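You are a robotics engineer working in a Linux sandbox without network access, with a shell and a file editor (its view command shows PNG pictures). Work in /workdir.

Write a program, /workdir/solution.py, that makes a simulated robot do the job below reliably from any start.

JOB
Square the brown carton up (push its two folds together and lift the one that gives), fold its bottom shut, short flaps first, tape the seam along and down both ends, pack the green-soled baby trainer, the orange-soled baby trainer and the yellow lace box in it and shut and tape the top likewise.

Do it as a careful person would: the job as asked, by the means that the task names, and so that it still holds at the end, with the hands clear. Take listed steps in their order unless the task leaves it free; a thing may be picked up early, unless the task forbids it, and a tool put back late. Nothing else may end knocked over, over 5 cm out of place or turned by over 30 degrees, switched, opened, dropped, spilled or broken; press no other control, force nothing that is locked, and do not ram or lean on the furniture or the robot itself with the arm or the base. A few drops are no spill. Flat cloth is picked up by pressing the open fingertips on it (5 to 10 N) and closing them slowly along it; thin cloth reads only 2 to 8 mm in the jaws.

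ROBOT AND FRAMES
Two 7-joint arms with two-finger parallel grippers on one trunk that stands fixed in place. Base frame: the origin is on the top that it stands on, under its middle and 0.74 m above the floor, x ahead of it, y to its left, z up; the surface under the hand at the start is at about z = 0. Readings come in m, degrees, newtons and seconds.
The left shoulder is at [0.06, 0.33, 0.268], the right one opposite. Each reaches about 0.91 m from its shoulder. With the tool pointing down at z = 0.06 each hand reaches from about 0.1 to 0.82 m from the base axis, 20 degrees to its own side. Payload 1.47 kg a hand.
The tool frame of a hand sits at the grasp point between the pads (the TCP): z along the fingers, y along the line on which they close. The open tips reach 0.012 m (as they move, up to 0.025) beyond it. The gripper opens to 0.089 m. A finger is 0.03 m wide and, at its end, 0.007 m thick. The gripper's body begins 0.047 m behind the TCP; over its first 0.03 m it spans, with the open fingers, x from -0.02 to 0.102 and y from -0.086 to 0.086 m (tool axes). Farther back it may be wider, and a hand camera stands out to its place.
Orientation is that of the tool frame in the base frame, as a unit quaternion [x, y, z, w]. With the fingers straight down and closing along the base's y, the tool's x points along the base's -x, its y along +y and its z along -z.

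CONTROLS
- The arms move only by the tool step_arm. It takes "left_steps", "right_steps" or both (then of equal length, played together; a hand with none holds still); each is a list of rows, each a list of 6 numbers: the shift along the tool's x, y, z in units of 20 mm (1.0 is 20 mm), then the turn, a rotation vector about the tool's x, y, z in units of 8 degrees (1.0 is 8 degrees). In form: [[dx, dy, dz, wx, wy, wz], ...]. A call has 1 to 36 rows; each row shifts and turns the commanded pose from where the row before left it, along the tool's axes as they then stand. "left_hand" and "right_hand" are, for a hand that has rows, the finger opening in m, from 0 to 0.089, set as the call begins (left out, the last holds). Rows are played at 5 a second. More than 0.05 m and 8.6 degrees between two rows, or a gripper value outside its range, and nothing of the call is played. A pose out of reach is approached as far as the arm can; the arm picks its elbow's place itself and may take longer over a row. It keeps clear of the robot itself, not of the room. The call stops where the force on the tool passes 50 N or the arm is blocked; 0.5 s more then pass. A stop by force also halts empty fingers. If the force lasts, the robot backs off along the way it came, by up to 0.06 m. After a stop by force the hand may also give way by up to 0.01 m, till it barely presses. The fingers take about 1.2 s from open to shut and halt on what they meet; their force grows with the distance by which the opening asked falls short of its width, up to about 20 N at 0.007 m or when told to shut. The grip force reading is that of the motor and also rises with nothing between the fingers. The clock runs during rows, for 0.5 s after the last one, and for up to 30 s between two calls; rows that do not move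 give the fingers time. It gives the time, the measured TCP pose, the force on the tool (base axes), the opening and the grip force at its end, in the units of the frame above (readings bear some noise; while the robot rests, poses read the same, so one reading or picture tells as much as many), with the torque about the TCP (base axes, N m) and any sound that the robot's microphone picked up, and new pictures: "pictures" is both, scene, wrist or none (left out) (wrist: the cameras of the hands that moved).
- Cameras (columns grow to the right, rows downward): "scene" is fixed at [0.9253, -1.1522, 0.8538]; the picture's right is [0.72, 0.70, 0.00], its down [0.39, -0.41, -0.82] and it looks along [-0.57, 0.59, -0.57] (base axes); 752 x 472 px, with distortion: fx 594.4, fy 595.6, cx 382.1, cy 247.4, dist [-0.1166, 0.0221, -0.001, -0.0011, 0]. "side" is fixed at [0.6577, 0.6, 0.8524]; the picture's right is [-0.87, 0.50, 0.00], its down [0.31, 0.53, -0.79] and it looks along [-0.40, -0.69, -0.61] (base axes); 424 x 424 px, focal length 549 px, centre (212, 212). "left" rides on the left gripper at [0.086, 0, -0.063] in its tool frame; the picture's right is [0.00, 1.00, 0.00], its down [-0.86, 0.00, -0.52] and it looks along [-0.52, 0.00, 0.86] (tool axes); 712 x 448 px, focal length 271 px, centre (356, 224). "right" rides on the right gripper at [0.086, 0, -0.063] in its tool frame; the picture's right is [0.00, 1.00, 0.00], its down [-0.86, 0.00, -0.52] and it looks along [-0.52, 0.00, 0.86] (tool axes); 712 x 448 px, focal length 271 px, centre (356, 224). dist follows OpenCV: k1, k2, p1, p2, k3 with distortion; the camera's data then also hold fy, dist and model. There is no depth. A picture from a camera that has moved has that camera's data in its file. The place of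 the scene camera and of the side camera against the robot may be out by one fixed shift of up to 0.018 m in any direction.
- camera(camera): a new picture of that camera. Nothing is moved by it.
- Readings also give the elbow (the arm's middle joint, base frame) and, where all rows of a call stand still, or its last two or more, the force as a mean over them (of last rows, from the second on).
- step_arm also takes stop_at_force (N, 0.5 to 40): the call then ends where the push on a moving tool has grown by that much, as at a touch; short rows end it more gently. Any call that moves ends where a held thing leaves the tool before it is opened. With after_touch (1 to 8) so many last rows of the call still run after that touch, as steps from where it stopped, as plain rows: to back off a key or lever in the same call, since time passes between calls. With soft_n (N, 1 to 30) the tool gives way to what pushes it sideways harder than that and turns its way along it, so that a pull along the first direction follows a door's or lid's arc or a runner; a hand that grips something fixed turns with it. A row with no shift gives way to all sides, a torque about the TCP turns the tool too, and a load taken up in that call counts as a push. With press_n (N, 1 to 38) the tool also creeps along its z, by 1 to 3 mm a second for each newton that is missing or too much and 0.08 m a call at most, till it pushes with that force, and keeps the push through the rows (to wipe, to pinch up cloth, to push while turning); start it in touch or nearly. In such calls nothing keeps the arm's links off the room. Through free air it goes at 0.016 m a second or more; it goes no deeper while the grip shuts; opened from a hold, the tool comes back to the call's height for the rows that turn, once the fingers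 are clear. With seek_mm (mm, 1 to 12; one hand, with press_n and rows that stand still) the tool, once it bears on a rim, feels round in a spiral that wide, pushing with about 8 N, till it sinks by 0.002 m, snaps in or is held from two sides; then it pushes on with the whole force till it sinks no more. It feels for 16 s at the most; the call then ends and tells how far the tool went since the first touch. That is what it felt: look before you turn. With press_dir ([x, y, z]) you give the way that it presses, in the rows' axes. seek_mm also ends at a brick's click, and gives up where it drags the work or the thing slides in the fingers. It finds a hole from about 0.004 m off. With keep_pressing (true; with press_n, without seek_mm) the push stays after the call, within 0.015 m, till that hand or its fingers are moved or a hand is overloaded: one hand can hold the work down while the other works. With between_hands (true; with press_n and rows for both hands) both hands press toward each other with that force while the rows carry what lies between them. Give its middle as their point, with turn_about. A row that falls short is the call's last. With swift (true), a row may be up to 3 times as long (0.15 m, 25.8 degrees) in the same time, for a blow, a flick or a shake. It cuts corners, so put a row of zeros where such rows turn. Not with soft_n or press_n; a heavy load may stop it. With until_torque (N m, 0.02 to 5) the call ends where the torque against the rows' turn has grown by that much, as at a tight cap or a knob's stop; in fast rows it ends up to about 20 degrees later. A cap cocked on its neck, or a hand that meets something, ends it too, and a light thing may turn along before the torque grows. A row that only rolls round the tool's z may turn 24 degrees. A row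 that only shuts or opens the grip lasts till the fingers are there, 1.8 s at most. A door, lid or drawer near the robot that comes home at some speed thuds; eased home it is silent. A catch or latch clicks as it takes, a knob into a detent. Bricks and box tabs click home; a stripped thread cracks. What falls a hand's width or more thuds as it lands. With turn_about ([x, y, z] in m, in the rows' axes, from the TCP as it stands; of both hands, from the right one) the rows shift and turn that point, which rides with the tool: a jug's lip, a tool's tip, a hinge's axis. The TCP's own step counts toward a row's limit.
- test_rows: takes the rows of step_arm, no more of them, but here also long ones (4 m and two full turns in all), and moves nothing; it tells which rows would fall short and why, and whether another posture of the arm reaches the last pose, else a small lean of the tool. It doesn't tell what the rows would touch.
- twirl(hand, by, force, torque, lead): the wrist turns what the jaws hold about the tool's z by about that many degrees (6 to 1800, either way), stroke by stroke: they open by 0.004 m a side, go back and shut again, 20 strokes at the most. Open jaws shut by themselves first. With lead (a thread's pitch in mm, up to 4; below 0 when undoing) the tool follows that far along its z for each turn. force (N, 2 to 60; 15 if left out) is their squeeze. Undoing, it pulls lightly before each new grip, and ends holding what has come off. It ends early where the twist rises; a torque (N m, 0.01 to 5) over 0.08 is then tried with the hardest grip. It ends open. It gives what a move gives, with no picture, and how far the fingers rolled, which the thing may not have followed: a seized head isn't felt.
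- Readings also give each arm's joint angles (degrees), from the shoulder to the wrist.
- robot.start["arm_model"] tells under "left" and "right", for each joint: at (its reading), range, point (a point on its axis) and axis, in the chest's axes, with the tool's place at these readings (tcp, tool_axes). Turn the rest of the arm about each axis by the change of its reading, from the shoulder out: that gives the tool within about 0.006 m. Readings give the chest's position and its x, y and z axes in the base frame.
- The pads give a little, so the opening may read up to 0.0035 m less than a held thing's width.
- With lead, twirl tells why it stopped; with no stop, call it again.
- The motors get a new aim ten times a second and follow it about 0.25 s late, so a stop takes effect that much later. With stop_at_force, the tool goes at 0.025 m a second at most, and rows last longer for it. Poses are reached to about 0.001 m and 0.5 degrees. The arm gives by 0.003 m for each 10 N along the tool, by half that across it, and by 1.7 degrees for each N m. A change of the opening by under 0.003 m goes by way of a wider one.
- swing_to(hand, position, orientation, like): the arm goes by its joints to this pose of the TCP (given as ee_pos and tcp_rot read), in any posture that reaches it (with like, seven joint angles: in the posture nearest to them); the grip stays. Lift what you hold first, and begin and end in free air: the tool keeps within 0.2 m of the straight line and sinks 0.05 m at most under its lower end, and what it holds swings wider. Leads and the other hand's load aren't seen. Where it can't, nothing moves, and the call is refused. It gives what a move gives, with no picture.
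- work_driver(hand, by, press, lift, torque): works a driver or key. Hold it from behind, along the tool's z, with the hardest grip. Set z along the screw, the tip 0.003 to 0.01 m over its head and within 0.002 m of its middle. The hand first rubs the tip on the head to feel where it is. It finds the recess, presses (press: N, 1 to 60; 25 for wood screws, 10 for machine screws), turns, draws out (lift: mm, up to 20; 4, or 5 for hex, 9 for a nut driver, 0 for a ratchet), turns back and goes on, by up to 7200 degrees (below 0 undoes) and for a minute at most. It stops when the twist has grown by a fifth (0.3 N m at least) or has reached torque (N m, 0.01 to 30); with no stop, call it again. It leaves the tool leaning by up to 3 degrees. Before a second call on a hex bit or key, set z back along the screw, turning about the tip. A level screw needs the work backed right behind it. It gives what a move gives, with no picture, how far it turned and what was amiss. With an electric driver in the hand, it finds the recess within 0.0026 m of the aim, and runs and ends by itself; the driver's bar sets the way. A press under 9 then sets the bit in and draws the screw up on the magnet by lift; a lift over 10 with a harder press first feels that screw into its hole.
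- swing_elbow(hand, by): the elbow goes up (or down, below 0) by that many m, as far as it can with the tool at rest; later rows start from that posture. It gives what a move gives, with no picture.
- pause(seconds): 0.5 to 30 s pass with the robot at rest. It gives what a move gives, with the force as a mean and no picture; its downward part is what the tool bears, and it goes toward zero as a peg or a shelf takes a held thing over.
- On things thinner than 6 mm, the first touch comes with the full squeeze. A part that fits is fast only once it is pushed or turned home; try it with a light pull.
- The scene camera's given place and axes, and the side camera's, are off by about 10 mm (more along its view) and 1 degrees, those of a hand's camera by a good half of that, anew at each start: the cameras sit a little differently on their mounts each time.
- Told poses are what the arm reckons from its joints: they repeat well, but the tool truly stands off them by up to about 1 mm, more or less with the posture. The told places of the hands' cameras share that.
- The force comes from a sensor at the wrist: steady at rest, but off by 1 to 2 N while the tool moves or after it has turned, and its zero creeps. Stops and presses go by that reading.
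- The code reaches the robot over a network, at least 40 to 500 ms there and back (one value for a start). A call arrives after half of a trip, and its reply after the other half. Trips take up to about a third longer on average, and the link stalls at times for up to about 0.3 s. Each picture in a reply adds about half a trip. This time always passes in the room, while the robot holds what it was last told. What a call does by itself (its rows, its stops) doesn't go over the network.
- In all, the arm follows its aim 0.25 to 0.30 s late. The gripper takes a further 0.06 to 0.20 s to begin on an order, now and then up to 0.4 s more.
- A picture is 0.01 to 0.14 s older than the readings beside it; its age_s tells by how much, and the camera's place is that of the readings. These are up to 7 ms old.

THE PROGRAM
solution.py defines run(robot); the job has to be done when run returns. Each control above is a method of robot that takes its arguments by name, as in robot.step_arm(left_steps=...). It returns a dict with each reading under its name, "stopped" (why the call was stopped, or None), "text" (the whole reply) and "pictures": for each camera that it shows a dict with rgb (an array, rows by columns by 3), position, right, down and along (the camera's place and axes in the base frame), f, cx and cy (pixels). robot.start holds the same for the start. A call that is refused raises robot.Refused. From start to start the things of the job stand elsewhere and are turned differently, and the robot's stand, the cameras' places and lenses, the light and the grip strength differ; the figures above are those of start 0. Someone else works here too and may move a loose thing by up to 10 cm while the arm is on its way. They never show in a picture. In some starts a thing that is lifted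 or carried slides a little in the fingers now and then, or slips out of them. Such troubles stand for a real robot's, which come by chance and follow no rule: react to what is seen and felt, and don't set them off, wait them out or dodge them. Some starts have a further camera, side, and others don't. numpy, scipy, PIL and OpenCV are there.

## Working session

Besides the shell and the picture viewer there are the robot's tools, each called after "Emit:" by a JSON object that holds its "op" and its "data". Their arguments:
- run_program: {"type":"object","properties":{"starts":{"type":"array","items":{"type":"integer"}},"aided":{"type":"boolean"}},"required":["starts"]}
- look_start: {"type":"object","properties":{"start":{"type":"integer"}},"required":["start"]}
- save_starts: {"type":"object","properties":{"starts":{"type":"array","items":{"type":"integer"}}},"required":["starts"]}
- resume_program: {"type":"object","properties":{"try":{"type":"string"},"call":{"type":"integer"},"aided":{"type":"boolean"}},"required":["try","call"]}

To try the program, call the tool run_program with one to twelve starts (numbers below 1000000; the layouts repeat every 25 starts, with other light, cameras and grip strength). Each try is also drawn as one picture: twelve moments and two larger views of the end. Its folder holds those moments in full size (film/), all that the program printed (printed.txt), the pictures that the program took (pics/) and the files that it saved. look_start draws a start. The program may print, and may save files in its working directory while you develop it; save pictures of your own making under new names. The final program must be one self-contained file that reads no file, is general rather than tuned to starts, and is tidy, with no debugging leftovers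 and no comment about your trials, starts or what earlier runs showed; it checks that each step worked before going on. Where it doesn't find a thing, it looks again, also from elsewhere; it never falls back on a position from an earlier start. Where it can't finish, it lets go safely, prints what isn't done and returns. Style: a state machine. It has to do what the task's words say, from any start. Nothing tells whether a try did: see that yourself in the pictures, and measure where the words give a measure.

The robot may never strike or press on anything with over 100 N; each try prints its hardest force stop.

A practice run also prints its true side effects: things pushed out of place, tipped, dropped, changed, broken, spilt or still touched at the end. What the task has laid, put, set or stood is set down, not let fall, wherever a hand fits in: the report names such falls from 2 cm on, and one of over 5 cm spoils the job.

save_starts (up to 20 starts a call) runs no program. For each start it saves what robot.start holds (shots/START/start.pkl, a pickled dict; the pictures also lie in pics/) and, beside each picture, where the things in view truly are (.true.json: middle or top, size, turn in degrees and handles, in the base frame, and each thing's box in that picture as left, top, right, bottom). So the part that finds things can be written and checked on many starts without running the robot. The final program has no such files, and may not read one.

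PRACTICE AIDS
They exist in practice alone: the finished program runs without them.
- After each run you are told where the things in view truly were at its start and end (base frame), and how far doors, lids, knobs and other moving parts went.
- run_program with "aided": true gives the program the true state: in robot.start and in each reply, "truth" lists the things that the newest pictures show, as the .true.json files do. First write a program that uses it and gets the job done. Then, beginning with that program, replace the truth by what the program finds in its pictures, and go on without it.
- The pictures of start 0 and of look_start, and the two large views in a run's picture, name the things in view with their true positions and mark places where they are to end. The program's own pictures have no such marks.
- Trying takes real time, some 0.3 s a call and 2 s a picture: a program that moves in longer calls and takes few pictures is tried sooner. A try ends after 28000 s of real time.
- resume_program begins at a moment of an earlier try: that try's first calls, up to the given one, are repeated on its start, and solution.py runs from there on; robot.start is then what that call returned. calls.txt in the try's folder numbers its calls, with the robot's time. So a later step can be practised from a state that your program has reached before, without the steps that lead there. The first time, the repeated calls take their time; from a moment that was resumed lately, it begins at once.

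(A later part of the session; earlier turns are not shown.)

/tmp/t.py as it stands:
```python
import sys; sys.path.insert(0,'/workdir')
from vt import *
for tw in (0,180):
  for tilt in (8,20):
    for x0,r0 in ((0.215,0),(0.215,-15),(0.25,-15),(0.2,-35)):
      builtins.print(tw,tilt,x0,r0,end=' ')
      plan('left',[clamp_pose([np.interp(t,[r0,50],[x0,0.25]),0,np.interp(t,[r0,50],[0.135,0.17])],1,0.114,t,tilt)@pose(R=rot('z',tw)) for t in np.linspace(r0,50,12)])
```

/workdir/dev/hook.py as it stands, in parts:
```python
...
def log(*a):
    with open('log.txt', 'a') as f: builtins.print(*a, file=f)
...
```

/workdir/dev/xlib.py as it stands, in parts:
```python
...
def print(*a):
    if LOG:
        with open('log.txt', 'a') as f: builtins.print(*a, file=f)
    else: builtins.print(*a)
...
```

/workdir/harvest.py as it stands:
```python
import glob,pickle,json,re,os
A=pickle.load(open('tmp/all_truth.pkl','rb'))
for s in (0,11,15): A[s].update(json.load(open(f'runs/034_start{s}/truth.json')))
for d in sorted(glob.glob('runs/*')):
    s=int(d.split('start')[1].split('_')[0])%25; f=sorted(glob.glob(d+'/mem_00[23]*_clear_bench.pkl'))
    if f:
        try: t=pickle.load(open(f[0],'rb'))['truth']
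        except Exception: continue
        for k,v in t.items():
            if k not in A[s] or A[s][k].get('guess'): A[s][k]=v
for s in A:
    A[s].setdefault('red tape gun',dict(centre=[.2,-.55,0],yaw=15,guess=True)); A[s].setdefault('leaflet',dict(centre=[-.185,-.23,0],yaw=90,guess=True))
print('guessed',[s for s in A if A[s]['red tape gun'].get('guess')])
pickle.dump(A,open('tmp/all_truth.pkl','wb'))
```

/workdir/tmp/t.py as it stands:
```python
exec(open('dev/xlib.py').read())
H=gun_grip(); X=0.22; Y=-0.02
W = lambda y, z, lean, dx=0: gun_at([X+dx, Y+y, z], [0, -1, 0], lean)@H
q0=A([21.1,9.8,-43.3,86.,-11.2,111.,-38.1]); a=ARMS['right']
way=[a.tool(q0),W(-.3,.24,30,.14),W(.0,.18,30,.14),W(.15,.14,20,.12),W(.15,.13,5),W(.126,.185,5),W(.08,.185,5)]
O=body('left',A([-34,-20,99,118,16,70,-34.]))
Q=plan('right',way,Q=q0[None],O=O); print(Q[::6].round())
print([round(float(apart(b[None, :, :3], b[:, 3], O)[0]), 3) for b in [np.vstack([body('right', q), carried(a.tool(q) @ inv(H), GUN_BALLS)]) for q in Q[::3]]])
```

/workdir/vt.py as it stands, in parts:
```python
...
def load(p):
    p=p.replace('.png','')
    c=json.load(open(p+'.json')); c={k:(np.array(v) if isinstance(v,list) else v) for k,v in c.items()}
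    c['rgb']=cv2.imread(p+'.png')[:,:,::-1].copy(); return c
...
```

```bash
cd /workdir && sed -n 300,331p src/e_job.py; cat dev/hook.py dev/judge.py dev/t.py; cat lg res; ls runs | tail -12
```

```text
        while spots:
            _, x, y, yaw = spots[0]
            yield on_table(x, y, yaw)
            spots = [spot for spot in spots if spot[3] != yaw or np.hypot(spot[1] - x, spot[2] - y) > 0.05]

    def easiest_move(self, name, taken):
        """Which hand best takes a thing by which hold to which free spot."""
        spots = list(itertools.islice(self.free_spots(name, taken), 60))
        limit, best = TOO_AWKWARD, None
        for hand in HANDS:
            taking, _, hold = self.easiest_hold(name, self.eyes.places[name], grasps_of(name), [hand])
            for spot in spots:
                if limit < taking + 2 * EASY:
                    break
                cost = taking + self.easiest_hold(name, spot, [hold], [hand])[0]
                if cost < limit:
                    cost += min(self.packing_cost(name, spot), 2 * FAIR)
                if cost < limit:
                    limit, best = cost, (hand, hold, spot)
        if not best:
            raise Trouble(f'the {name} cannot be moved to a free spot')
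        return best

    def set_aside(self, name, taken=()):
        """Moves one of the goods to a free spot, if it can to one from where it is easy to pack."""
        hand, hold, spot = self.easiest_move(name, taken)
        self.pick(name, hand, hold)
        self.lay_down(spot)

    def lay_down(self, spot):
        rig, (name, hand, hold) = self.rig, self.held
        way = approach(spot @ hold)


# ======== dev only
import builtins, pickle, base64, time, traceback, json
np.set_printoptions(precision=3, suppress=True, linewidth=220)
def log(*a):
    with open('log.txt', 'a') as f: builtins.print(*a, file=f)
def fmt(v, k=1, n=0): return ','.join(f'{x * k:.{n}f}' for x in v)
class Spy:
    def __init__(s, robot):
        s.r = robot; s.start = robot.start; s.Refused = robot.Refused; s.truth = {}; s.fresh = {}; s.t = robot.start['time']; s.n = 0; s.note(robot.start)
        global SPY; SPY = s
    def note(s, rep):
        s.t = rep.get('time', s.t)
        if rep.get('truth'):
            s.fresh = {t['name']: t for t in rep['truth']}; s.truth.update(s.fresh)
    def brief(s):
        o = [f"{''.join(w[0] for w in n.split()[2:])}={t['now']:.0f}" for n, t in s.fresh.items() if 'now' in t and abs(t['now']) > 2.5 and n not in ('brown carton right wall', 'brown carton back wall')]
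        c = s.fresh.get('brown carton')
        return ' '.join(sorted(o)) + (f" C {fmt(c['centre'], 1000)} y{c['yaw']:.0f} t{c['tilt']}" if c else '')
    def __getattr__(s, name):
        def call(**a):
            try: rep = getattr(s.r, name)(**a)
            except s.Refused as e:
                log(f'  {s.t:.0f} REFUSED {name} {e}')
                if name == 'swing_to':
                    h = a['hand']; Q = np.linspace(JOB.rig.joints(h), a['like'], 5); c = (*JOB.rig.clearance(h, Q), JOB.rig.spacing(h, Q))
                    log('     ', h, fmt(Q[0]), '->', fmt(Q[-1]), 'own', fmt(c[0], 1000), 'room', fmt(c[1], 1000), 'mut', fmt(c[2], 1000), 'z', fmt(JOB.rig.arms[h].frames(Q)[1][:, 7, 2], 1000))
                raise
            s.note(rep); s.n += 1
            if name == 'test_rows' and 'short' in rep['text']: log(f'  {s.n} TEST', rep['text'][:300])
            if name in ('step_arm', 'swing_to'):
                hs = [a['hand']] if name == 'swing_to' else [h for h in HANDS if h + '_steps' in a]
                odd = [l[:260] for l in rep['text'].split('\n') if 'heard' in l or 'reach' in l] + (['touch' if 'as was asked' in rep['stopped'] else rep['stopped'][:130]] if rep['stopped'] else [])
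                if name == 'swing_to':
                    off = np.abs(np.array(rep[hs[0] + '_joint angles']) - a['like']).max()
                    if off > 12: odd.append(f'off {fmt(a["like"])} got {fmt(rep[hs[0] + "_joint angles"])} from {fmt(JOB.rig.joints(hs[0]))}')
                if odd or (VERBOSE and name == 'step_arm'):
                    log(f'  {s.n}', name[:2], *[f"{h[0]} {fmt(rep[h + '_ee_pos'], 1000)} F {fmt(rep[h + '_ft_force'])} w{rep[h + '_width'] * 1000:.0f} |" for h in hs], s.brief() if VERBOSE > 1 else '', *odd)
            return rep
        return call
_plan = Rig.plan
def tell(rig, ways, touching, c, tr, tag=''):
    log(f'    plan {tag} {c:.1f}', *([] if tr is None else [f"mut {ball_gap(*rig.balls(LEFT, tr[LEFT]), *rig.balls(RIGHT, tr[RIGHT])).min() * 1000:.0f}"] + [f"| {h[0]} {fmt(tr[h][0])} o/r {fmt([d.min() for d in rig.clearance(h, tr[h], touching)], 1000)} lim {rig.arms[h].spare_travel(tr[h]).min():.0f}" for h in ways]))
def plan(self, ways, touching=(), *a):
    c, tr = _plan(self, ways, touching, *a); st = traceback.extract_stack()
    if c > PLAN_LIMIT * len(ways) and st[-2].name == 'ready': tell(self, ways, touching, c, tr, st[-3 - (st[-3].name == 'ready_alone')].name)
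    return c, tr
Rig.plan = plan; PLAN_LIMIT = 3
VERBOSE = 1
MEMORY = None; STOP_AT = None; MAX_STEPS = 60
_step = Job.step
def step(self):
    global MAX_STEPS
    MAX_STEPS -= 1
    mem = dict(job={k: v for k, v in vars(self).items() if k not in ('rig', 'eyes')}, eyes={k: v for k, v in vars(self.eyes).items() if k not in ('rig', 'views')},
               rig={k: getattr(self.rig, k) for k in ('aim', 'load')}, obstacles={n: [(b.frame, b.half) for b in g] for n, g in self.rig.obstacles.items() if n not in ('mast', 'fence')}, truth=SPY.truth, n=SPY.n, reply={k: v for k, v in self.rig.reply.items() if k != 'pictures'})
    pickle.dump(mem, open(f'mem_{SPY.n:04d}_{self.state}.pkl', 'wb'))
    log(f'== {self.state} t={SPY.t:.0f} call {SPY.n}')
    if self.state == STOP_AT or MAX_STEPS < 0: return 'done'
    try: return _step(self)
    except Trouble as e: log('EXC', [f.name for f in traceback.extract_tb(e.__traceback__)[2:]], e); raise
Job.step = step
def run(robot):
    global JOB
    JOB = job = Job(Spy(robot))
    if MEMORY:
        import zlib
        m = pickle.loads(zlib.decompress(base64.b64decode(MEMORY))); vars(job).update(m['job']); vars(job.eyes).update(m['eyes']); vars(job.rig).update(m['rig']); SPY.truth = {**m['truth'], **SPY.truth}; SPY.n = m.get('n', 0)
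        job.rig.obstacles.update({n: [Block(f, *np.c_[-h, h]) for f, h in g] for n, g in m['obstacles'].items()})
    try: main(job)
    except Exception as e: log('EXC', repr(e), [(f.name, f.line[:60]) for f in traceback.extract_tb(e.__traceback__)[5:]])
def main(job):
    job.state = START_AT or job.state; job.run()
START_AT = None
TRUE_NAME = {GREEN: 'green-soled baby trainer', ORANGE: 'orange-soled baby trainer', LACES: 'yellow lace box', GUN: 'red tape gun', CARTON: 'brown carton', LEAFLET: 'leaflet'}
def true_place(name, shape='flat'):
    t = SPY.truth[TRUE_NAME[name]]; T = on_table(*t['centre'][:2], t['yaw'])
    if name == CARTON and shape not in (FLAT, LYING):
        a = np.array(t['centre']); b = np.array(SPY.truth['brown carton back wall']['centre']); c = (a + b) / 2
        d = np.array(SPY.truth['brown carton left wall']['centre']) - SPY.truth['brown carton right wall']['centre']
        return on_table(c[0], c[1], np.degrees(np.arctan2(d[1], d[0])) - 90) @ shift(-0.0355 * (shape == ON_SIDE), 0, 0)
    if name in (GREEN, ORANGE, CARTON): return T @ turn(Z, 90)
    if name == LEAFLET: return T @ turn(Z, 90) @ shift(-0.0965, 0, 0)
    return T
def verr(name, T, stance=FLAT):
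    try: E = inv(true_place(name, stance)) @ T
    except KeyError: return 0, 0, 0
    return E[0, 3] * 1000, E[1, 3] * 1000, wrap(yaw_of(E), 180 if name == LACES else 360)
_search, _locate, _find, _survey, _inc = search, locate, Eyes.find, Eyes.survey, Eyes.in_carton
def search(*a):
    global LAST_SEARCH; LAST_SEARCH = _search(*a); return LAST_SEARCH
def locate(*a):
    global LAST_FIT; LAST_FIT = _locate(*a); return LAST_FIT
def keep(tag, views, **more):
    import zlib
    pickle.dump(dict(views=[dict(hand=v.hand, n=v.n, clear=np.packbits(v.clear)) for v in views], mounts=JOB.eyes.mounts, greys=JOB.eyes.greys, truth=SPY.truth, stance=JOB.eyes.stance, flaps=JOB.eyes.flaps, places=dict(JOB.eyes.places), state=JOB.state, **more), open(f'see_{SPY.n:04d}_{tag[:5].strip()}.pkl', 'wb'))
_view = Eyes.view; PICS = 0
def view(self, hand):
    global PICS, LAST_VIEW; LAST_VIEW = v = _view(self, hand); PICS += 1; v.n = PICS; return v
def find(self, name, views, area, yaws):
    keep(name, views, name=name, area=area, yaws=yaws)
    ok = _find(self, name, views, area, yaws); e = verr(name, self.places[name], self.stance) if ok else (0, 0, 0)
    odd = not ok or LAST_FIT[0] < .6 or norm(np.subtract(e[:2], (2, -5) if name == GUN else 0)) > 4.5 and SPY.truth or abs(e[2]) > 3
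    log('    SEE' if odd else '    see', name[:6], self.stance if name == CARTON else '', *([fmt(self.places[name][:2, 3], 1000), f'{yaw_of(self.places[name]):.0f}'] if ok else ['NO']), f's{LAST_SEARCH[1]:.2f} q{LAST_FIT[0]:.2f} e', fmt(e), fmt(LAST_FIT[2] * ([57] + [1] * 4)[:len(LAST_FIT[2])]) if ok else '', SPY.brief() if name == CARTON and VERBOSE > 1 else '')
    return ok
def survey(self, names):
    try: return _survey(self, names)
    finally: log('    see leaflet', fmt(verr(LEAFLET, self.places[LEAFLET])) if LEAFLET in self.places else None)
def in_carton(self, name, hand):
    ok = _inc(self, name, hand); keep('i' + name, [LAST_VIEW], name=name); t = SPY.truth.get(TRUE_NAME[name], {})
    log('    see' if ok else '    SEE', 'inside', name[:6], ok, f's{LAST_SEARCH[1]:.2f}', fmt(apply(inv(self.places[CARTON]), t.get('centre', (0, 0, 0))), 1000), t.get('tilt')); return ok or LENIENT
LENIENT = False
Eyes.view, Eyes.find, Eyes.survey, Eyes.in_carton = view, find, survey, in_carton

def in_hand_log(job, tag):
    if not job.held or not SPY.truth or 'NoView' in globals(): return
    name, hand, hold = job.held; v = job.eyes.view(hand); T = job.rig.pose(hand) @ inv(hold); t = SPY.fresh.get(TRUE_NAME[name])
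    keep('h' + name, [v], name=name, T=T, hold=hold)
    e = apply(inv(T), t['centre']) - (0, 0, EXTENT[name][2][1] / 2) - (np.array([-.002, .005, 0]) if name == GUN else 0) if t else np.ones(3)
    log('    HELD' if norm(e) > .008 else '    held', name[:5], tag, fmt(e, 1000), f'w{job.rig.width(hand) * 1000:.1f}')
_check = Job.check_hold
def check_hold(self):
    tag = traceback.extract_stack()[-2].name
    if tag != 'take_hold' or self.held[0] == GUN: in_hand_log(self, tag)
    _check(self)
Job.check_hold = check_hold
_roll = Job.roll_on
def roll_on(self, *a): _roll(self, *a); in_hand_log(self, 'rolled')
Job.roll_on = roll_on
MAX_STEPS=60; VERBOSE=1; LENIENT=True
#!/bin/bash
# logs of the newest run (all starts)
cd /workdir; n=${R:-$(ls runs | tail -1 | cut -c1-3)}; for d in runs/${n}*; do echo "# $d"; grep -E "${1:-.}" $d/log.txt | cut -c1-${W:-200} | tail -${N:-60}; done
#!/usr/bin/env python3
# ./res RUN STATE [k] -> writes dev/mem.py, prints the call number
import sys, glob, base64, zlib
d = glob.glob(f'/workdir/runs/{sys.argv[1]}*')[0]; fs = sorted(glob.glob(f'{d}/mem_*_{sys.argv[2]}.pkl')); f = fs[int(sys.argv[3]) if len(sys.argv) > 3 else 0]
print(d.split('/')[-1], 'call', int(f.split('mem_')[1][:4]))
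open('/workdir/dev/mem.py', 'w').write(f'MEMORY = {base64.b64encode(zlib.compress(open(f, "rb").read()))!r}\n')
057_start7
058_start17
059_start10
059_start11
059_start12
059_start13
059_start16
059_start2
059_start22
059_start4
059_start6
059_start8
```

```bash
cd /workdir && python3 - < harvest.py | tail -3; R=059_start4 N=30 W=230 ./lg 'EXC|SEE|HELD|TEST|off|REF|reach|force|block|touch' | tail -30
```

```text
guessed [5, 14, 17, 19, 20, 21, 23, 24]
# runs/059_start4
  38 st l 420,135,44 F 0,0,-0 w41 |  touch
  56 st l 352,287,45 F -0,-0,0 w40 |  touch
    HELD lace  pick -12,11,-24 w39.1
    HELD lace  set_down -11,11,-24 w39.1
  79 st r 520,148,84 F 0,-0,0 w39 |  touch
EXC ['clear_bench', 'set_aside', 'lay_down', 'set_down', 'follow'] a move of the right hand was cut short
== back_off t=185 call 79
    HELD lace  set_down -9,11,-21 w39.1
  85 st r 521,149,76 F -0,-0,-0 w39 |  touch
EXC ['free_hands', 'lay_down', 'set_down', 'follow'] a move of the right hand was cut short
```

```bash
cd /workdir && for s in 4 6 10; do R=059_start$s N=300 W=200 ./lg | grep -n '' | sed -n '/lace/,$p' | grep -vE 'st [lr] .*\| *$' | tail -22; done; sed -n '/ 66 /,/ 80 /p' runs/059_start4/log.txt | cut -c1-150
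```

```text
20:  38 st l 420,135,44 F 0,0,-0 w41 |  touch
23:    see orange  420,120 -90 s0.70 q0.77 e 1,-1,-0  
25:== clear_bench t=87 call 42
27:    see green-  185,162 7 s0.83 q0.89 e -2,2,1  
31:    held green pick 1,0,-1 w40.0
33:    held green set_down 1,1,-1 w40.0
35:  56 st l 352,287,45 F -0,-0,0 w40 |  touch
38:    see green-  359,301 58 s0.83 q0.89 e -1,1,0  
40:== clear_bench t=122 call 60
42:    plan pick 5.7 mut 39 | r -9,70,96,118,-62,73,-120 o/r 143,21 lim 47
44:    see lace b  23,221 48 s0.94 q1.00 e -1,1,0  
48:    HELD lace  pick -12,11,-24 w39.1
50:    HELD lace  set_down -11,11,-24 w39.1
51:  79 st r 520,148,84 F 0,-0,0 w39 |  touch
52:EXC ['clear_bench', 'set_aside', 'lay_down', 'set_down', 'follow'] a move of the right hand was cut short
53:== back_off t=185 call 79
55:== free_hands t=191 call 80
57:    HELD lace  set_down -9,11,-21 w39.1
58:  85 st r 521,149,76 F -0,-0,-0 w39 |  touch
59:EXC ['free_hands', 'lay_down', 'set_down', 'follow'] a move of the right hand was cut short
60:== weigh_up t=200 call 85
61:== give_up t=200 call 85
63:    see leaflet 11,3,1
64:== clear_bench t=223 call 106
66:    plan pick 7.7 mut 30 | r 55,24,26,107,-10,37,-10 o/r 153,66 lim 72
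68:    see green-  171,302 94 s0.79 q0.83 e 1,0,-0  
72:    held green pick -0,1,0 w41.6
74:    held green set_down -0,1,-0 w41.6
76:  126 st r 426,141,44 F 0,-0,0 w42 |  touch
79:    see green-  461,143 2 s0.71 q0.71 e 1,2,2  
81:== clear_bench t=284 call 130
83:    plan pick 5.7 mut 37 | r -10,65,94,119,-58,68,-120 o/r 142,25 lim 53
85:    see lace b  37,224 46 s0.93 q1.00 e -1,-0,0  
89:    HELD lace  pick -13,11,-25 w40.0
91:    HELD lace  set_down -13,11,-25 w40.0
92:  146 st r 318,229,89 F -0,-1,1 w40 |  touch
93:EXC ['clear_bench', 'set_aside', 'lay_down', 'set_down', 'follow'] a move of the right hand was cut short
94:== back_off t=331 call 146
96:== free_hands t=337 call 147
98:    HELD lace  set_down -12,11,-25 w39.6
99:  152 st r 319,228,88 F 0,-1,1 w40 |  touch
100:EXC ['free_hands', 'lay_down', 'set_down', 'follow'] a move of the right hand was cut short
101:== weigh_up t=342 call 152
102:== give_up t=342 call 152
18:    held orang set_down -1,0,-0 w40.7
20:  39 st l 380,255,44 F -1,0,0 w41 |  touch
23:    see orange  380,221 -90 s0.71 q0.69 e 0,0,0  
25:== clear_bench t=73 call 43
27:    see green-  216,263 152 s0.73 q0.87 e 1,-1,-0  
31:    held green pick -1,2,0 w43.3
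33:    held green set_down -1,1,-0 w43.3
35:  57 st l 335,383,44 F 0,1,0 w43 |  touch
38:    see green-  339,380 150 s0.69 q0.84 e 1,-1,-1  
40:== clear_bench t=100 call 61
43:    see lace b  59,220 67 s0.92 q1.00 e 1,1,-0  
47:    HELD lace  pick -6,10,-20 w39.6
49:    HELD lace  set_down -7,11,-21 w39.6
50:  80 st r 481,168,78 F -1,-0,-0 w39 |  touch
51:EXC ['clear_bench', 'set_aside', 'lay_down', 'set_down', 'follow'] a move of the right hand was cut short
52:== back_off t=154 call 80
54:== free_hands t=160 call 81
56:    HELD lace  set_down -4,10,-17 w39.2
57:  86 st r 481,168,71 F -0,-0,-1 w39 |  touch
58:EXC ['free_hands', 'lay_down', 'set_down', 'follow'] a move of the right hand was cut short
59:== weigh_up t=167 call 86
60:== give_up t=167 call 86
```

```bash
cd /workdir && sed -n 40,52p runs/059_start4/log.txt | cut -c1-150; ls runs/059_start4 runs/059_start4/pics | tr '\n' ' '; sed -n 66,80p runs/059_start4/calls.txt | cut -c1-200
```

```text
  61 st r 309,-351,358 F 1,1,1 w66 | 
    plan pick 5.7 mut 39 | r -9,70,96,118,-62,73,-120 o/r 143,21 lim 47
  67 st r 8,203,133 F -1,0,-2 w66 | 
    see lace b  23,221 48 s0.94 q1.00 e -1,1,0  
  69 st r 7,203,33 F -1,-0,-1 w66 | 
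  70 st r 7,203,34 F -1,-0,1 w42 | 
  71 st r 220,139,154 F -1,-0,-2 w39 | 
    HELD lace  pick -12,11,-24 w39.1
  77 st r 520,144,134 F 1,1,0 w39 | 
    HELD lace  set_down -11,11,-24 w39.1
  79 st r 520,148,84 F 0,-0,0 w39 |  touch
EXC ['clear_bench', 'set_aside', 'lay_down', 'set_down', 'follow'] a move of the right hand was cut short
== back_off t=185 call 79
runs/059_start4: calls.txt film film.png log.txt mem_0000_survey.pkl mem_0022_clear_bench.pkl mem_0042_clear_bench.pkl mem_0060_clear_bench.pkl mem_0079_back_off.pkl mem_0080_free_hands.pkl mem_0085_give_up.pkl mem_0085_weigh_up.pkl pics printed.txt see_0022_carto.pkl see_0022_green.pkl see_0022_lace.pkl see_0022_orang.pkl see_0022_tape.pkl see_0028_orang.pkl see_0032_horan.pkl see_0036_horan.pkl see_0041_orang.pkl see_0046_green.pkl see_0050_hgree.pkl see_0054_hgree.pkl see_0059_green.pkl see_0068_lace.pkl see_0072_hlace.pkl see_0078_hlace.pkl see_0084_hlace.pkl solution.py  runs/059_start4/pics: 000_left.json 000_left.png 000_right.json 000_right.png 000_scene.json 000_scene.png 000_side.json 000_side.png 001_left.json 001_left.png 002_right.json 002_right.png 006_left.json 006_left.png 009_left.json 009_left.png 012_left.json 012_left.png 015_left.json 015_left.png 018_right.json 018_right.png 022_right.json 022_right.png 025_right.json 025_right.png 027_right.json 027_right.png 035_left.json 035_left.png 040_left.json 040_left.png 045_left.json 045_left.png 052_left.json 052_left.png 058_left.json 058_left.png 063_left.json 063_left.png 068_left.json 068_left.png 075_left.json 075_left.png 086_right.json 086_right.png 091_right.json 091_right.png 098_right.json 098_right.png 106_right.json 106_right.png 66 158.7 s test_rows
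67 161.7 s step_arm
68 162.1 s camera
69 165.1 s step_arm
70 167.6 s step_arm
71 172.9 s step_arm
72 173.3 s camera
73 175.4 s swing_to
74 177.6 s swing_to
75 179.2 s swing_to
76 179.6 s test_rows
77 180.7 s step_arm
78 181.1 s camera
79 185.1 s step_arm
80 191.4 s step_arm
```

```bash
cd /workdir && python3 - <<'EOF'
from PIL import Image
d='runs/059_start4/pics/'
im=[Image.open(d+f) for f in ('086_right.png','091_right.png')]
W=Image.new('RGB',(1424,448)); [W.paste(i,(712*k,0)) for k,i in enumerate(im)]; W.save('tmp/m.png')
import pickle,numpy as np
np.set_printoptions(precision=3,suppress=True)
s=pickle.load(open('runs/059_start4/see_0072_hlace.pkl','rb')); print(s['hold'], s['truth']['yellow lace box'])
EOF
```

```text
[[-1.     0.     0.    -0.024]
 [ 0.     0.966  0.259  0.   ]
 [ 0.     0.259 -0.966  0.033]
 [ 0.     0.     0.     1.   ]] {'name': 'yellow lace box', 'centre': [0.22, 0.156, 0.109], 'size': [0.09, 0.04, 0.026], 'yaw': 62.0, 'tilt': 46, 'foot_top_z': [0.065, 0.154]}
```

View /workdir/tmp/m.png

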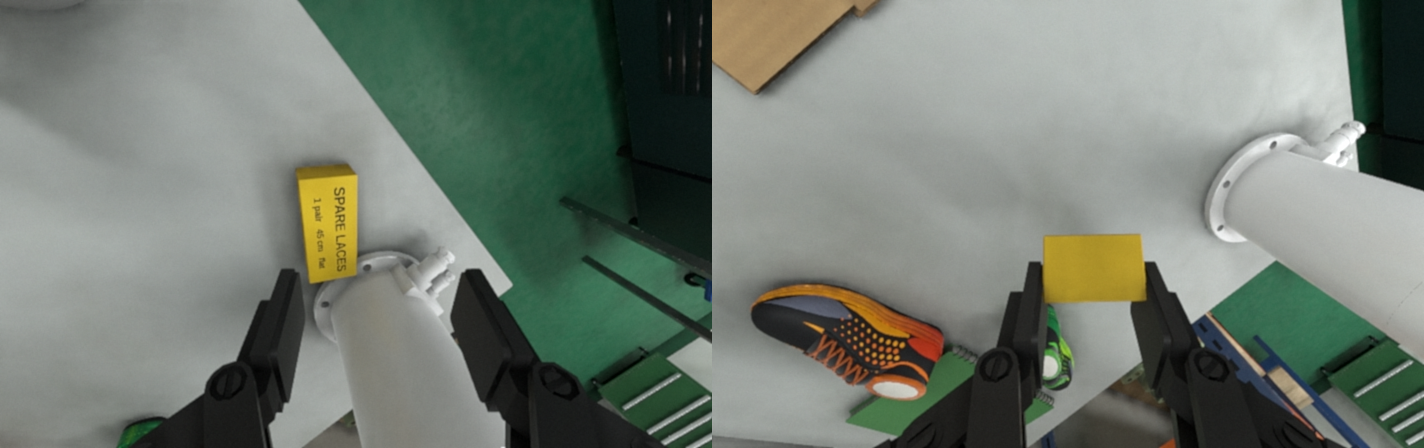

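```bash
cd /workdir && for s in 2 8; do R=059_start$s/ N=40 W=190 ./lg 'EXC|SEE|HELD|TEST|off|REF|reach|force|block|thud|left the' 2>/dev/null| tail -32; done
```

```text
# runs/059_start2/see_0399_tape.pkl
# runs/059_start2/see_0403_carto.pkl
# runs/059_start2/see_0411_lace.pkl
# runs/059_start2/see_0438_carto.pkl
# runs/059_start2/see_0438_green.pkl
# runs/059_start2/see_0438_lace.pkl
# runs/059_start2/see_0438_orang.pkl
# runs/059_start2/see_0438_tape.pkl
# runs/059_start2/see_0442_carto.pkl
# runs/059_start2/see_0448_lace.pkl
# runs/059_start2/see_0471_carto.pkl
# runs/059_start2/see_0471_green.pkl
# runs/059_start2/see_0471_lace.pkl
# runs/059_start2/see_0471_orang.pkl
# runs/059_start2/see_0471_tape.pkl
# runs/059_start2/see_0476_carto.pkl
# runs/059_start2/see_0482_lace.pkl
# runs/059_start2/see_0505_carto.pkl
# runs/059_start2/see_0505_green.pkl
# runs/059_start2/see_0505_lace.pkl
# runs/059_start2/see_0505_orang.pkl
# runs/059_start2/see_0505_tape.pkl
# runs/059_start2/see_0510_carto.pkl
# runs/059_start2/see_0516_lace.pkl
# runs/059_start2/see_0539_carto.pkl
# runs/059_start2/see_0539_green.pkl
# runs/059_start2/see_0539_lace.pkl
# runs/059_start2/see_0539_orang.pkl
# runs/059_start2/see_0539_tape.pkl
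# runs/059_start2/see_0544_carto.pkl
# runs/059_start2/see_0550_lace.pkl
# runs/059_start2/solution.py
# runs/059_start8/see_0238_htape.pkl
# runs/059_start8/see_0256_htape.pkl
# runs/059_start8/see_0271_htape.pkl
# runs/059_start8/see_0280_htape.pkl
# runs/059_start8/see_0285_tape.pkl
# runs/059_start8/see_0291_carto.pkl
# runs/059_start8/see_0295_carto.pkl
# runs/059_start8/see_0310_carto.pkl
# runs/059_start8/see_0323_carto.pkl
# runs/059_start8/see_0329_lace.pkl
# runs/059_start8/see_0333_hlace.pkl
# runs/059_start8/see_0337_hlace.pkl
# runs/059_start8/see_0345_ilace.pkl
# runs/059_start8/see_0350_carto.pkl
# runs/059_start8/see_0356_orang.pkl
# runs/059_start8/see_0360_horan.pkl
# runs/059_start8/see_0365_horan.pkl
# runs/059_start8/see_0375_ioran.pkl
# runs/059_start8/see_0380_carto.pkl
# runs/059_start8/see_0386_green.pkl
# runs/059_start8/see_0390_hgree.pkl
# runs/059_start8/see_0394_hgree.pkl
# runs/059_start8/see_0400_igree.pkl
# runs/059_start8/see_0405_carto.pkl
# runs/059_start8/see_0417_carto.pkl
# runs/059_start8/see_0451_carto.pkl
# runs/059_start8/see_0457_tape.pkl
# runs/059_start8/see_0460_htape.pkl
# runs/059_start8/see_0462_htape.pkl
# runs/059_start8/see_0482_htape.pkl
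# runs/059_start8/see_0506_htape.pkl
# runs/059_start8/solution.py
```

```bash
cd /workdir && cat > lg <<'EOF'
#!/bin/bash
# logs: [R=run] [S="2 8"] [N=] [W=] ./lg [regex]   (default regex: oddities)
cd /workdir; n=${R:-$(ls runs | tail -1 | cut -c1-3)}
if [ -n "$S" ]; then ds=$(for s in $S; do ls -d runs/${n}_start$s; done); else ds=$(ls -d runs/${n}*); fi
for d in $ds; do echo "# $d"; grep -E "${1:-EXC|SEE|HELD|TEST|off |REF|reach|force|block|thud|left the}" $d/log.txt | cut -c1-${W:-190} | ${H:-tail} -${N:-30}; done
EOF
S="2 8" ./lg
```

```text
# runs/059_start2
EXC ['clear_bench', 'set_aside', 'lay_down', 'spot'] the orange-soled trainer is not where it was
== back_off t=66 call 41
    SEE orange  414,174 -17 s0.76 q0.56 e -0,-1,9  
    SEE carton flat 186,-129 -11 s0.81 q0.90 e -1,-5,0  
  295 st l 278,-95,204 F -0,0,0 w89 |  stopped in row 3 (left hand): the held thing left the tool; the commanded pose is now the measured one
EXC ['pack', 'set_aside', 'easiest_move'] the lace box cannot be moved to a free spot
== back_off t=738 call 379
    SEE orange  414,174 -16 s0.76 q0.54 e -0,-1,10  
EXC ['pack', 'pick', 'take_hold', 'check_hold', 'check_hold'] the lace box is not in the hand
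== back_off t=807 call 414
    SEE lace b  287,-401 121 s0.85 q0.71 e 1,-5,-3  
    SEE orange  414,174 -17 s0.78 q0.58 e -0,-1,9  
    SEE lace b  306,-408 124 s0.86 q0.46 e 17,6,0  
EXC ['pack', 'pick'] the lace box is not where it was
== back_off t=875 call 448
    SEE lace b  287,-400 -57 s0.85 q0.71 e 0,-5,-1  
    SEE orange  414,174 -17 s0.77 q0.55 e -0,-1,9  
    SEE lace b  306,-406 -56 s0.81 q0.45 e 16,7,-0  
EXC ['pack', 'pick'] the lace box is not where it was
== back_off t=943 call 482
    SEE lace b  287,-400 -56 s0.85 q0.72 e 0,-5,-0  
    SEE orange  415,174 -17 s0.76 q0.57 e 1,-1,9  
    SEE lace b  NO s0.80 q0.27 e 0,0,0  
EXC ['pack', 'pick', 'spot'] the lace box is not where it was
== back_off t=1013 call 516
    SEE lace b  287,-401 124 s0.85 q0.70 e 1,-5,-0  
    SEE orange  415,175 -17 s0.76 q0.58 e 0,-0,9  
    SEE lace b  307,-409 124 s0.81 q0.45 e 19,6,-0  
EXC ['pack', 'pick'] the lace box is not where it was
== back_off t=1085 call 550
# runs/059_start8
    HELD lace  pick 0,6,-5 w39.5
    HELD lace  set_down 1,6,-5 w39.5
    SEE carton flat 127,-151 0 s0.76 q0.88 e 1,-6,0  
  239 st l 277,-101,203 F -2,-0,0 w89 |  stopped in row 3 (left hand): the held thing left the tool; the commanded pose is now the measured one
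  277 sw r 340,-558,466 F -0,0,-4 w22 |  off 47,61,-126,91,18,108,-80 got 57,47,-119,91,6,106,-68 from 19,43,-86,95,28,127,-78
    SEE carton on its side 272,-41 2 s0.94 q0.86 e -1,-6,0 2 
  434 st r 244,-37,115 F 0,0,2 w89 |  stopped in row 6 (right hand): the held thing left the tool; the commanded pose is now the measured one
  492 st r 272,95,337 F 0,0,-4 w22 |  right hand out of reach, approached as far as the arm can: row 3 (row 3: the arm would meet the other arm; short by 0.006 m and 0.0 degrees)
EXC ['tape_first_end', 'roll_on', 'roll_on', 'follow'] a move of the right hand was cut short
== back_off t=964 call 492
  493 st l 284,-89,131 F -0,2,5 w89 | r 272,95,369 F 0,1,-4 w22 |  stopped in row 9 (left hand): the held thing left the tool; the commanded pose is now the measured one
    HELD tape  lay_gun_down 4,0,-8 w22.0
  507 st r 148,-597,212 F -1,-1,0 w0 |  stopped in row 27 (right hand): the held thing left the tool; the commanded pose is now the measured one
EXC ['free_hands', 'lay_gun_down', 'follow'] a move of the right hand was cut short
```

```bash
cd /workdir && sed -n '/== clear_bench/,/== place_sheet/p' runs/059_start2/log.txt | cut -c1-130 | head -70; sed -n '/ 457 /,$p' runs/059_start8/log.txt | cut -c1-150; awk '/== take_gun/{c++} c==2' runs/059_start8/log.txt | cut -c1-150
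```

```text
== clear_bench t=31 call 22
  23 st l 309,352,358 F -0,-0,-0 w79 | 
  27 st l 218,79,144 F -0,-0,-0 w79 | 
    see orange  214,79 0 s0.70 q0.85 e 1,-1,-1  
  29 st l 218,79,44 F -0,-0,0 w79 | 
  30 st l 218,79,44 F -0,-0,0 w43 | 
  31 st l 218,79,144 F -0,-0,-1 w43 | 
    held orang pick -1,-0,0 w43.2
  35 st l 424,177,144 F -0,-0,-1 w43 | 
    held orang set_down -1,1,0 w43.2
  37 st l 424,177,57 F -0,-0,1 w43 | 
  38 st l 424,177,56 F 0,0,-1 w43 |  touch
  39 st l 424,177,56 F 0,0,-0 w79 | 
  40 st l 425,178,145 F -0,-0,0 w79 | 
    SEE orange  NO s0.62 q0.45 e 0,0,0  
EXC ['clear_bench', 'set_aside', 'lay_down', 'spot'] the orange-soled trainer is not where it was
== back_off t=66 call 41
  42 st l 426,178,274 F 0,0,-0 w79 | 
== free_hands t=72 call 42
== weigh_up t=72 call 42
== look_again t=72 call 42
    see carton flat 187,-126 -11 s0.81 q0.89 e -1,-2,0  
    see tape g  155,-550 6 s0.95 q0.97 e 2,-3,-0  
    see lace b  21,210 4 s0.89 q1.00 e 0,-0,-0  
    SEE orange  414,174 -17 s0.76 q0.56 e -0,-1,9  
    see green-  210,187 14 s0.81 q0.87 e 1,-2,-1  
    see leaflet 5,2,-1
== clear_bench t=94 call 61
  65 st l 196,183,144 F 0,1,0 w79 | 
    see green-  208,188 15 s0.83 q0.85 e -1,0,-0  
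  67 st l 194,184,44 F 0,1,0 w79 | 
  68 st l 194,184,45 F 0,-0,3 w40 | 
  69 st l 196,184,144 F 0,1,-1 w40 | 
    held green pick 0,2,-0 w39.9
  74 st l 352,373,144 F 0,0,-1 w40 | 
    held green set_down -0,2,-1 w39.9
  76 st l 352,374,56 F -0,0,-1 w40 | 
  77 st l 353,373,45 F -0,-1,1 w40 |  touch
  78 st l 353,373,45 F 0,-0,0 w79 | 
  79 st l 352,373,144 F 0,0,-0 w79 | 
    see green-  362,362 -59 s0.84 q0.81 e -1,2,1  
  81 st l 352,373,144 F -0,-0,0 w79 | 
== clear_bench t=142 call 81
  82 st l 352,373,144 F -0,-0,0 w66 | 
    plan pick 6.8 mut 250 | l 113,-36,-24,166,-56,82,120 o/r 64,15 lim 14
  86 st l -4,209,133 F -0,-0,-0 w66 | 
    see lace b  23,210 4 s0.86 q1.00 e 2,-0,-0  
  88 st l -1,209,34 F 1,0,3 w66 | 
  89 st l -2,208,33 F 0,-2,5 w44 | 
  90 st l 220,140,152 F -0,-0,-0 w44 | 
    held lace  pick 1,4,-0 w43.5
  97 st l 340,-356,133 F -0,-0,-0 w44 | 
    held lace  set_down 1,5,-0 w43.5
  99 st l 341,-356,46 F 0,0,-0 w44 | 
  100 st l 340,-356,34 F 0,-1,1 w44 |  touch
  101 st l 340,-356,34 F 0,-0,0 w66 | 
  102 st l 340,-356,133 F -0,-0,0 w66 | 
    see lace b  346,-381 -91 s0.92 q1.00 e 1,1,-0  
  104 st l 340,-356,133 F -0,-0,-0 w66 | 
== clear_bench t=208 call 104
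== ease_leaflet_back t=208 call 104
  105 st l 340,-356,133 F -0,-0,0 w0 | r 430,-214,615 F 0,-1,1 w0 | 
  109 st l 354,-47,86 F 0,0,-0 w0 | 
  110 st l 341,-48,123 F 0,-0,0 w0 | 
== place_sheet t=224 call 110
== take_gun t=875 call 445
  449 st l 255,100,369 F -1,-0,-0 w89 | r 255,-169,369 F 0,-0,1 w89 | 
    see carton upright 280,-39 4 s0.93 q1.00 e 0,-1,0 3,-0,8,0,-3 
  452 st r 255,-169,369 F 0,-0,1 w55 | 
    see tape g  162,-583 9 s0.98 q1.00 e -0,-6,0  
  458 st r 54,-612,30 F 0,-1,1 w55 | 
  459 st r 54,-612,30 F 0,-0,1 w22 | 
    held tape  take_hold 2,-0,-0 w22.0
  461 st r 342,-564,351 F 0,0,-4 w22 | 
    held tape  take_gun 2,0,-2 w22.0
== hold_flaps t=908 call 462
  463 st l 309,352,358 F -0,-1,-2 w0 | 
    plan hold_flaps 15.6 mut 28 | l 16,27,88,95,140,-69,-140 o/r 94,43 lim 26 | r -7,-18,10,103,23,124,0 o/r 91,14 lim 54
  470 st l 161,-112,224 F -2,0,-1 w0 | 
  471 st r 276,27,434 F -0,0,-4 w22 | 
  472 st l 285,-99,192 F -3,-1,-1 w0 | 
  473 st r 270,105,309 F 0,0,-4 w22 | 
  474 st l 285,-98,191 F -2,0,-2 w89 | 
  475 st l 286,-100,114 F -1,-1,9 w90 | 
  476 st l 286,-100,112 F -1,-1,10 w91 | 
  477 st l 286,-100,112 F -1,0,12 w91 | 
  478 st l 286,-100,111 F -2,2,17 w91 | 
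  479 st l 286,-100,111 F -2,3,21 w91 | 
  480 st l 286,-101,111 F -3,5,25 w91 | 
  481 st l 286,-101,111 F -4,4,28 w91 | 
    held tape  hold_flaps 2,-0,-1 w22.0
== tape_first_end t=947 call 482
  483 st r 271,109,293 F 0,-0,-4 w22 | 
  484 st r 271,102,293 F 0,0,-3 w22 | 
  485 st r 271,96,294 F -0,2,-3 w22 | 
  486 st r 272,93,294 F 0,2,-3 w22 | 
  487 st r 272,91,294 F 0,3,-4 w22 | 
  488 st r 272,90,293 F -0,4,-4 w22 | 
  489 st r 272,89,309 F -0,3,-4 w22 | 
  490 st r 272,89,322 F -0,4,-4 w22 | 
  491 st r 273,88,337 F -0,4,-4 w22 | 
  492 st r 272,95,337 F 0,0,-4 w22 |  right hand out of reach, approached as far as the arm can: row 3 (row 3: the arm would meet the other arm; short
EXC ['tape_first_end', 'roll_on', 'roll_on', 'follow'] a move of the right hand was cut short
== back_off t=964 call 492
  493 st l 284,-89,131 F -0,2,5 w89 | r 272,95,369 F 0,1,-4 w22 |  stopped in row 9 (left hand): the held thing left the tool; the commanded pose is n
  494 st l 284,-59,226 F 1,-0,0 w89 | r 272,91,467 F -0,-0,-4 w22 | 
== free_hands t=972 call 494
    HELD tape  lay_gun_down 4,0,-8 w22.0
  507 st r 148,-597,212 F -1,-1,0 w0 |  stopped in row 27 (right hand): the held thing left the tool; the commanded pose is now the measured one
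EXC ['free_hands', 'lay_gun_down', 'follow'] a move of the right hand was cut short
== weigh_up t=1005 call 507
== give_up t=1005 call 507
```

View /workdir/runs/059_start2/film.png

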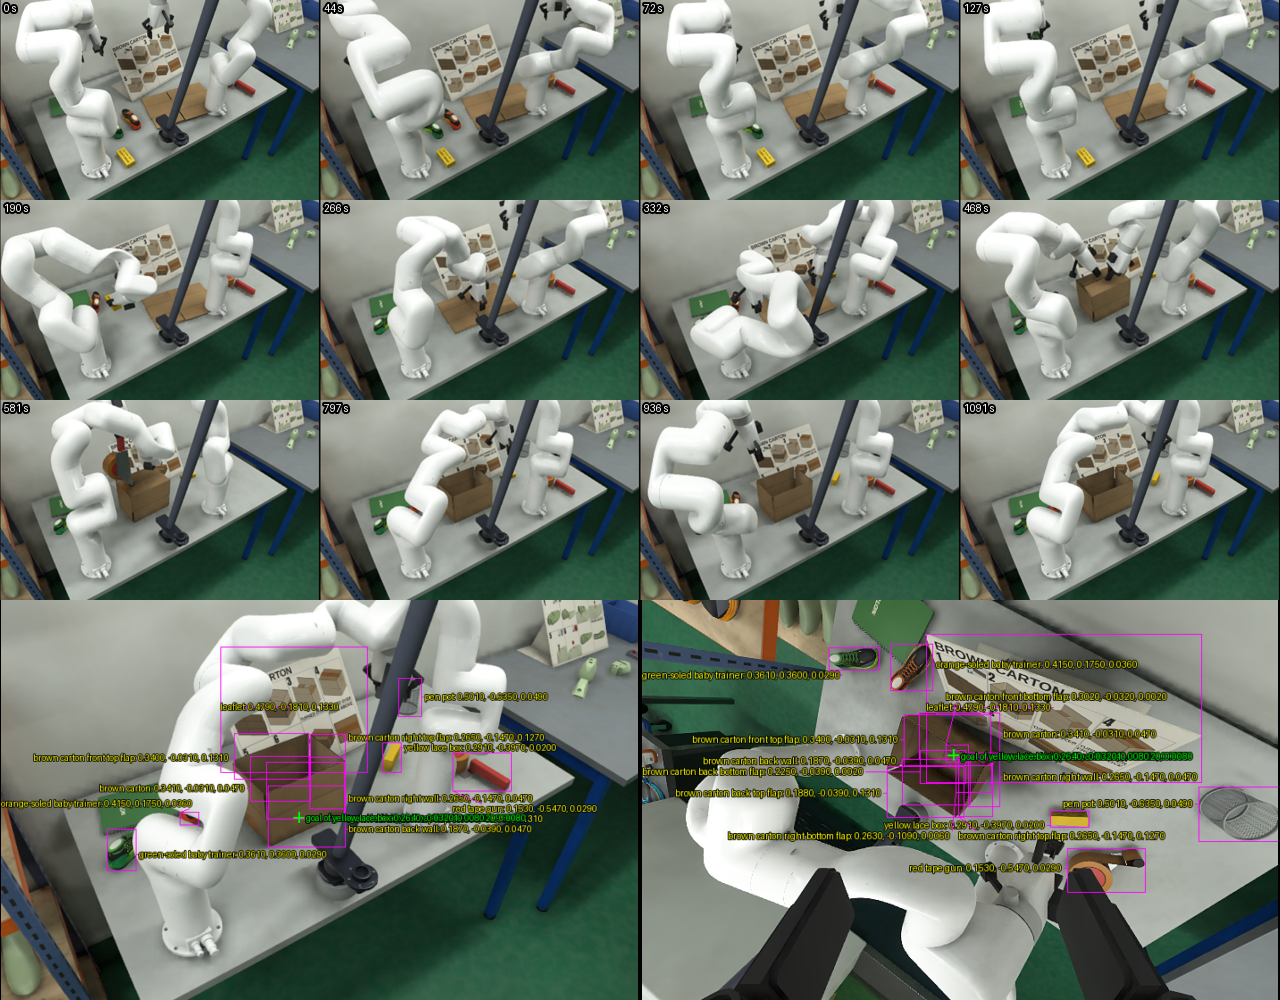

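```bash
cd /workdir && S="11 12 13 22" W=210 ./lg 'EXC|SEE|HELD|TEST|off |reach|force|block|thud|plan (hold|lay_gun)' | grep -v 'SEE carton'; python3 - <<'EOF'
import pickle,glob
last=None
for f in sorted(glob.glob('runs/059_start2/mem_*')):
    t=pickle.load(open(f,'rb'))['truth'].get('yellow lace box')
    if t and (t['centre'],t['tilt'])!=last: last=(t['centre'],t['tilt']); print(f[-25:],last)
EOF
tail -5 runs/059_start2/printed.txt
```

```text
# runs/059_start11
EXC ['clear_bench', 'set_aside', 'pick', 'follow'] a move of the left hand was cut short
== back_off t=57 call 31
    plan hold_flaps 8.7 mut 37 | l 15,25,89,96,142,-68,-140 o/r 95,40 lim 27 | r 5,-14,-1,88,26,134,10 o/r 73,48 lim 41
EXC ['pack', 'set_aside', 'pick', 'follow'] a move of the left hand was cut short
== back_off t=751 call 391
  428 sw l 260,174,281 F -0,-0,0 w0 |  heard: thud stopped (left hand): the held thing left the tool; the commanded pose is now the measured one
EXC ['pack', 'set_aside', 'lay_down', 'ready_alone', 'ready', '<genexpr>', 'travel', '<genexpr>', 'swing'] the left arm was stopped on its way
== back_off t=826 call 428
EXC ['pack', 'pick', 'follow'] a move of the left hand was cut short
== back_off t=1060 call 549
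    SEE tape g  138,-576 -2 s0.96 q0.97 e -3,-6,-0  
    plan hold_flaps 14.2 mut 30 | l 15,27,89,95,140,-69,-140 o/r 94,46 lim 26 | r -12,-19,13,104,24,125,0 o/r 91,16 lim 53
  686 st r 280,104,345 F 0,1,-3 w22 |  right hand out of reach, approached as far as the arm can: row 2 (row 2: the arm would meet the other arm; short by 0.008 m and 1.0 degrees)
EXC ['tape_first_end', 'follow'] a move of the right hand was cut short
== back_off t=1326 call 686
    plan lay_gun_down 3.4 mut 375 | r 25,75,-122,95,35,121,-95 o/r 94,21 lim 18
    HELD tape  lay_gun_down 12,-1,-13 w22.1
    plan hold_flaps 14.1 mut 29 | l 14,27,90,96,140,-69,-140 o/r 94,44 lim 26 | r -11,-18,13,104,24,124,0 o/r 91,17 lim 54
  770 st r 276,110,340 F 0,0,-4 w22 |  right hand out of reach, approached as far as the arm can: row 1 (row 1: the arm would meet the other arm; short by 0.004 m and 0.0 degrees)
EXC ['tape_first_end', 'follow'] a move of the right hand was cut short
== back_off t=1488 call 770
# runs/059_start12
    HELD green set_down 0,8,0 w40.0
EXC ['take_gun', 'easiest_lift'] the right hand does not get at the tape gun
== back_off t=402 call 200
EXC ['take_gun', 'easiest_lift'] the right hand does not get at the tape gun
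== back_off t=450 call 226
EXC ['take_gun', 'easiest_lift'] the right hand does not get at the tape gun
== back_off t=500 call 252
EXC ['take_gun', 'easiest_lift'] the right hand does not get at the tape gun
== back_off t=549 call 278
EXC ['take_gun', 'easiest_lift'] the right hand does not get at the tape gun
== back_off t=597 call 304
EXC ['take_gun', 'easiest_lift'] the right hand does not get at the tape gun
== back_off t=646 call 330
# runs/059_start13
    HELD tape  lay_gun_down 7,-1,-5 w22.1
    plan hold_flaps 9.4 mut 38 | l 10,21,89,98,147,-66,-145 o/r 99,46 lim 28 | r 0,-19,5,105,24,122,5 o/r 95,22 lim 53
  596 sw r 350,-642,442 F 1,1,2 w0 |  heard: thud stopped (right hand): the held thing left the tool; the commanded pose is now the measured one
EXC ['put_gun_back', 'lay_gun_down', 'ready_alone', 'ready', '<genexpr>', 'travel', '<genexpr>', 'swing'] the right arm was stopped on its way
== back_off t=1187 call 596
  597 st r 349,-621,559 F -0,0,0 w0 |  right hand out of reach, approached as far as the arm can: row 25 (row 25: the arm is stretched; short by 0.003 m and 0.0 degrees)
    SEE tape g  NO s0.46 q0.37 e 0,0,0  
    SEE tape g  NO s0.46 q0.37 e 0,0,0  
EXC ['look_again', 'survey', 'survey'] the tape gun is nowhere to be seen
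== back_off t=1244 call 631
    SEE tape g  NO s0.46 q0.39 e 0,0,0  
    SEE tape g  NO s0.45 q0.35 e 0,0,0  
EXC ['look_again', 'survey', 'survey'] the tape gun is nowhere to be seen
== back_off t=1304 call 664
    SEE tape g  NO s0.46 q0.37 e 0,0,0  
    SEE tape g  NO s0.46 q0.37 e 0,0,0  
EXC ['look_again', 'survey', 'survey'] the tape gun is nowhere to be seen
== back_off t=1366 call 697
    SEE tape g  NO s0.47 q0.39 e 0,0,0  
    SEE tape g  NO s0.46 q0.37 e 0,0,0  
EXC ['look_again', 'survey', 'survey'] the tape gun is nowhere to be seen
== back_off t=1425 call 730
    SEE tape g  NO s0.46 q0.38 e 0,0,0  
    SEE tape g  NO s0.46 q0.36 e 0,0,0  
EXC ['look_again', 'survey', 'survey'] the tape gun is nowhere to be seen
== back_off t=1483 call 763
    SEE tape g  NO s0.47 q0.39 e 0,0,0  
    SEE tape g  NO s0.46 q0.37 e 0,0,0  
EXC ['look_again', 'survey', 'survey'] the tape gun is nowhere to be seen
== back_off t=1539 call 796
# runs/059_start22
    HELD green pick 1,8,-3 w40.3
    HELD green set_down 0,8,-2 w40.3
  65 sw l 394,254,183 F -0,-0,-0 w79 |  off -3,2,3,123,18,86,-125 got -22,2,23,123,18,85,-124 from -22,-3,24,134,21,77,-125
  67 sw l 423,235,540 F -1,-0,0 w79 |  off 80,2,-83,64,25,124,-52 got 56,1,-57,64,24,124,-51 from 29,-8,-16,99,13,101,-82
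    plan hold_flaps 12.0 mut 30 | l 14,30,95,98,136,-71,-135 o/r 90,35 lim 24 | r 3,-14,1,88,26,134,10 o/r 73,92 lim 44
  298 sw r 340,-519,351 F -1,-0,-3 w22 |  off -42,-2,14,99,-7,113,-50 got -27,-2,-1,98,-7,113,-50 from -14,21,-35,102,15,129,-75
    plan hold_flaps 14.8 mut 28 | l 14,32,96,97,134,-72,-135 o/r 88,44 lim 23 | r -12,-18,14,103,24,124,0 o/r 91,16 lim 54
  495 TEST right hand would fall short: row 17 (row 17: the arm would meet the other arm; short by 0.011 m and 0.0 degrees; another posture of the arm reaches the last pose)
    plan hold_flaps 14.0 mut 28 | l 14,32,96,97,134,-72,-135 o/r 88,44 lim 23 | r 67,-28,-44,105,12,115,25 o/r 109,16 lim 52
  499 TEST right hand would fall short: row 17 (row 17: the arm would meet the other arm; short by 0.011 m and 0.0 degrees; another posture of the arm reaches the last pose)
    plan hold_flaps 15.2 mut 28 | l 14,32,96,97,134,-72,-135 o/r 88,44 lim 23 | r -104,32,132,106,9,114,30 o/r 103,16 lim 40
  504 TEST right hand would fall short: row 17 (row 17: the arm would meet the other arm; short by 0.012 m and 0.0 degrees; another posture of the arm reaches the last pose)
    plan hold_flaps inf
EXC ['hold_flaps', 'ready'] the work is out of reach for the left and right arm
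== back_off t=1082 call 504
    plan hold_flaps 11.4 mut 37 | l 14,22,85,96,147,-66,-145 o/r 99,44 lim 28 | r -12,-18,14,103,24,124,0 o/r 91,16 lim 54
tart2/mem_0000_survey.pkl ([0.021, 0.21, 0.013], 0)
/mem_0104_clear_bench.pkl ([0.345, -0.38, 0.013], 0)
rt2/mem_0414_back_off.pkl ([0.291, -0.397, 0.02], 90)
pack: the lace box is not where it was
pack: the lace box is not where it was
pack: the lace box is not where it was
pack: the lace box is not where it was
Not done: pack the lace box, pack the orange-soled trainer, pack the green-soled trainer, shut and tape its top
```

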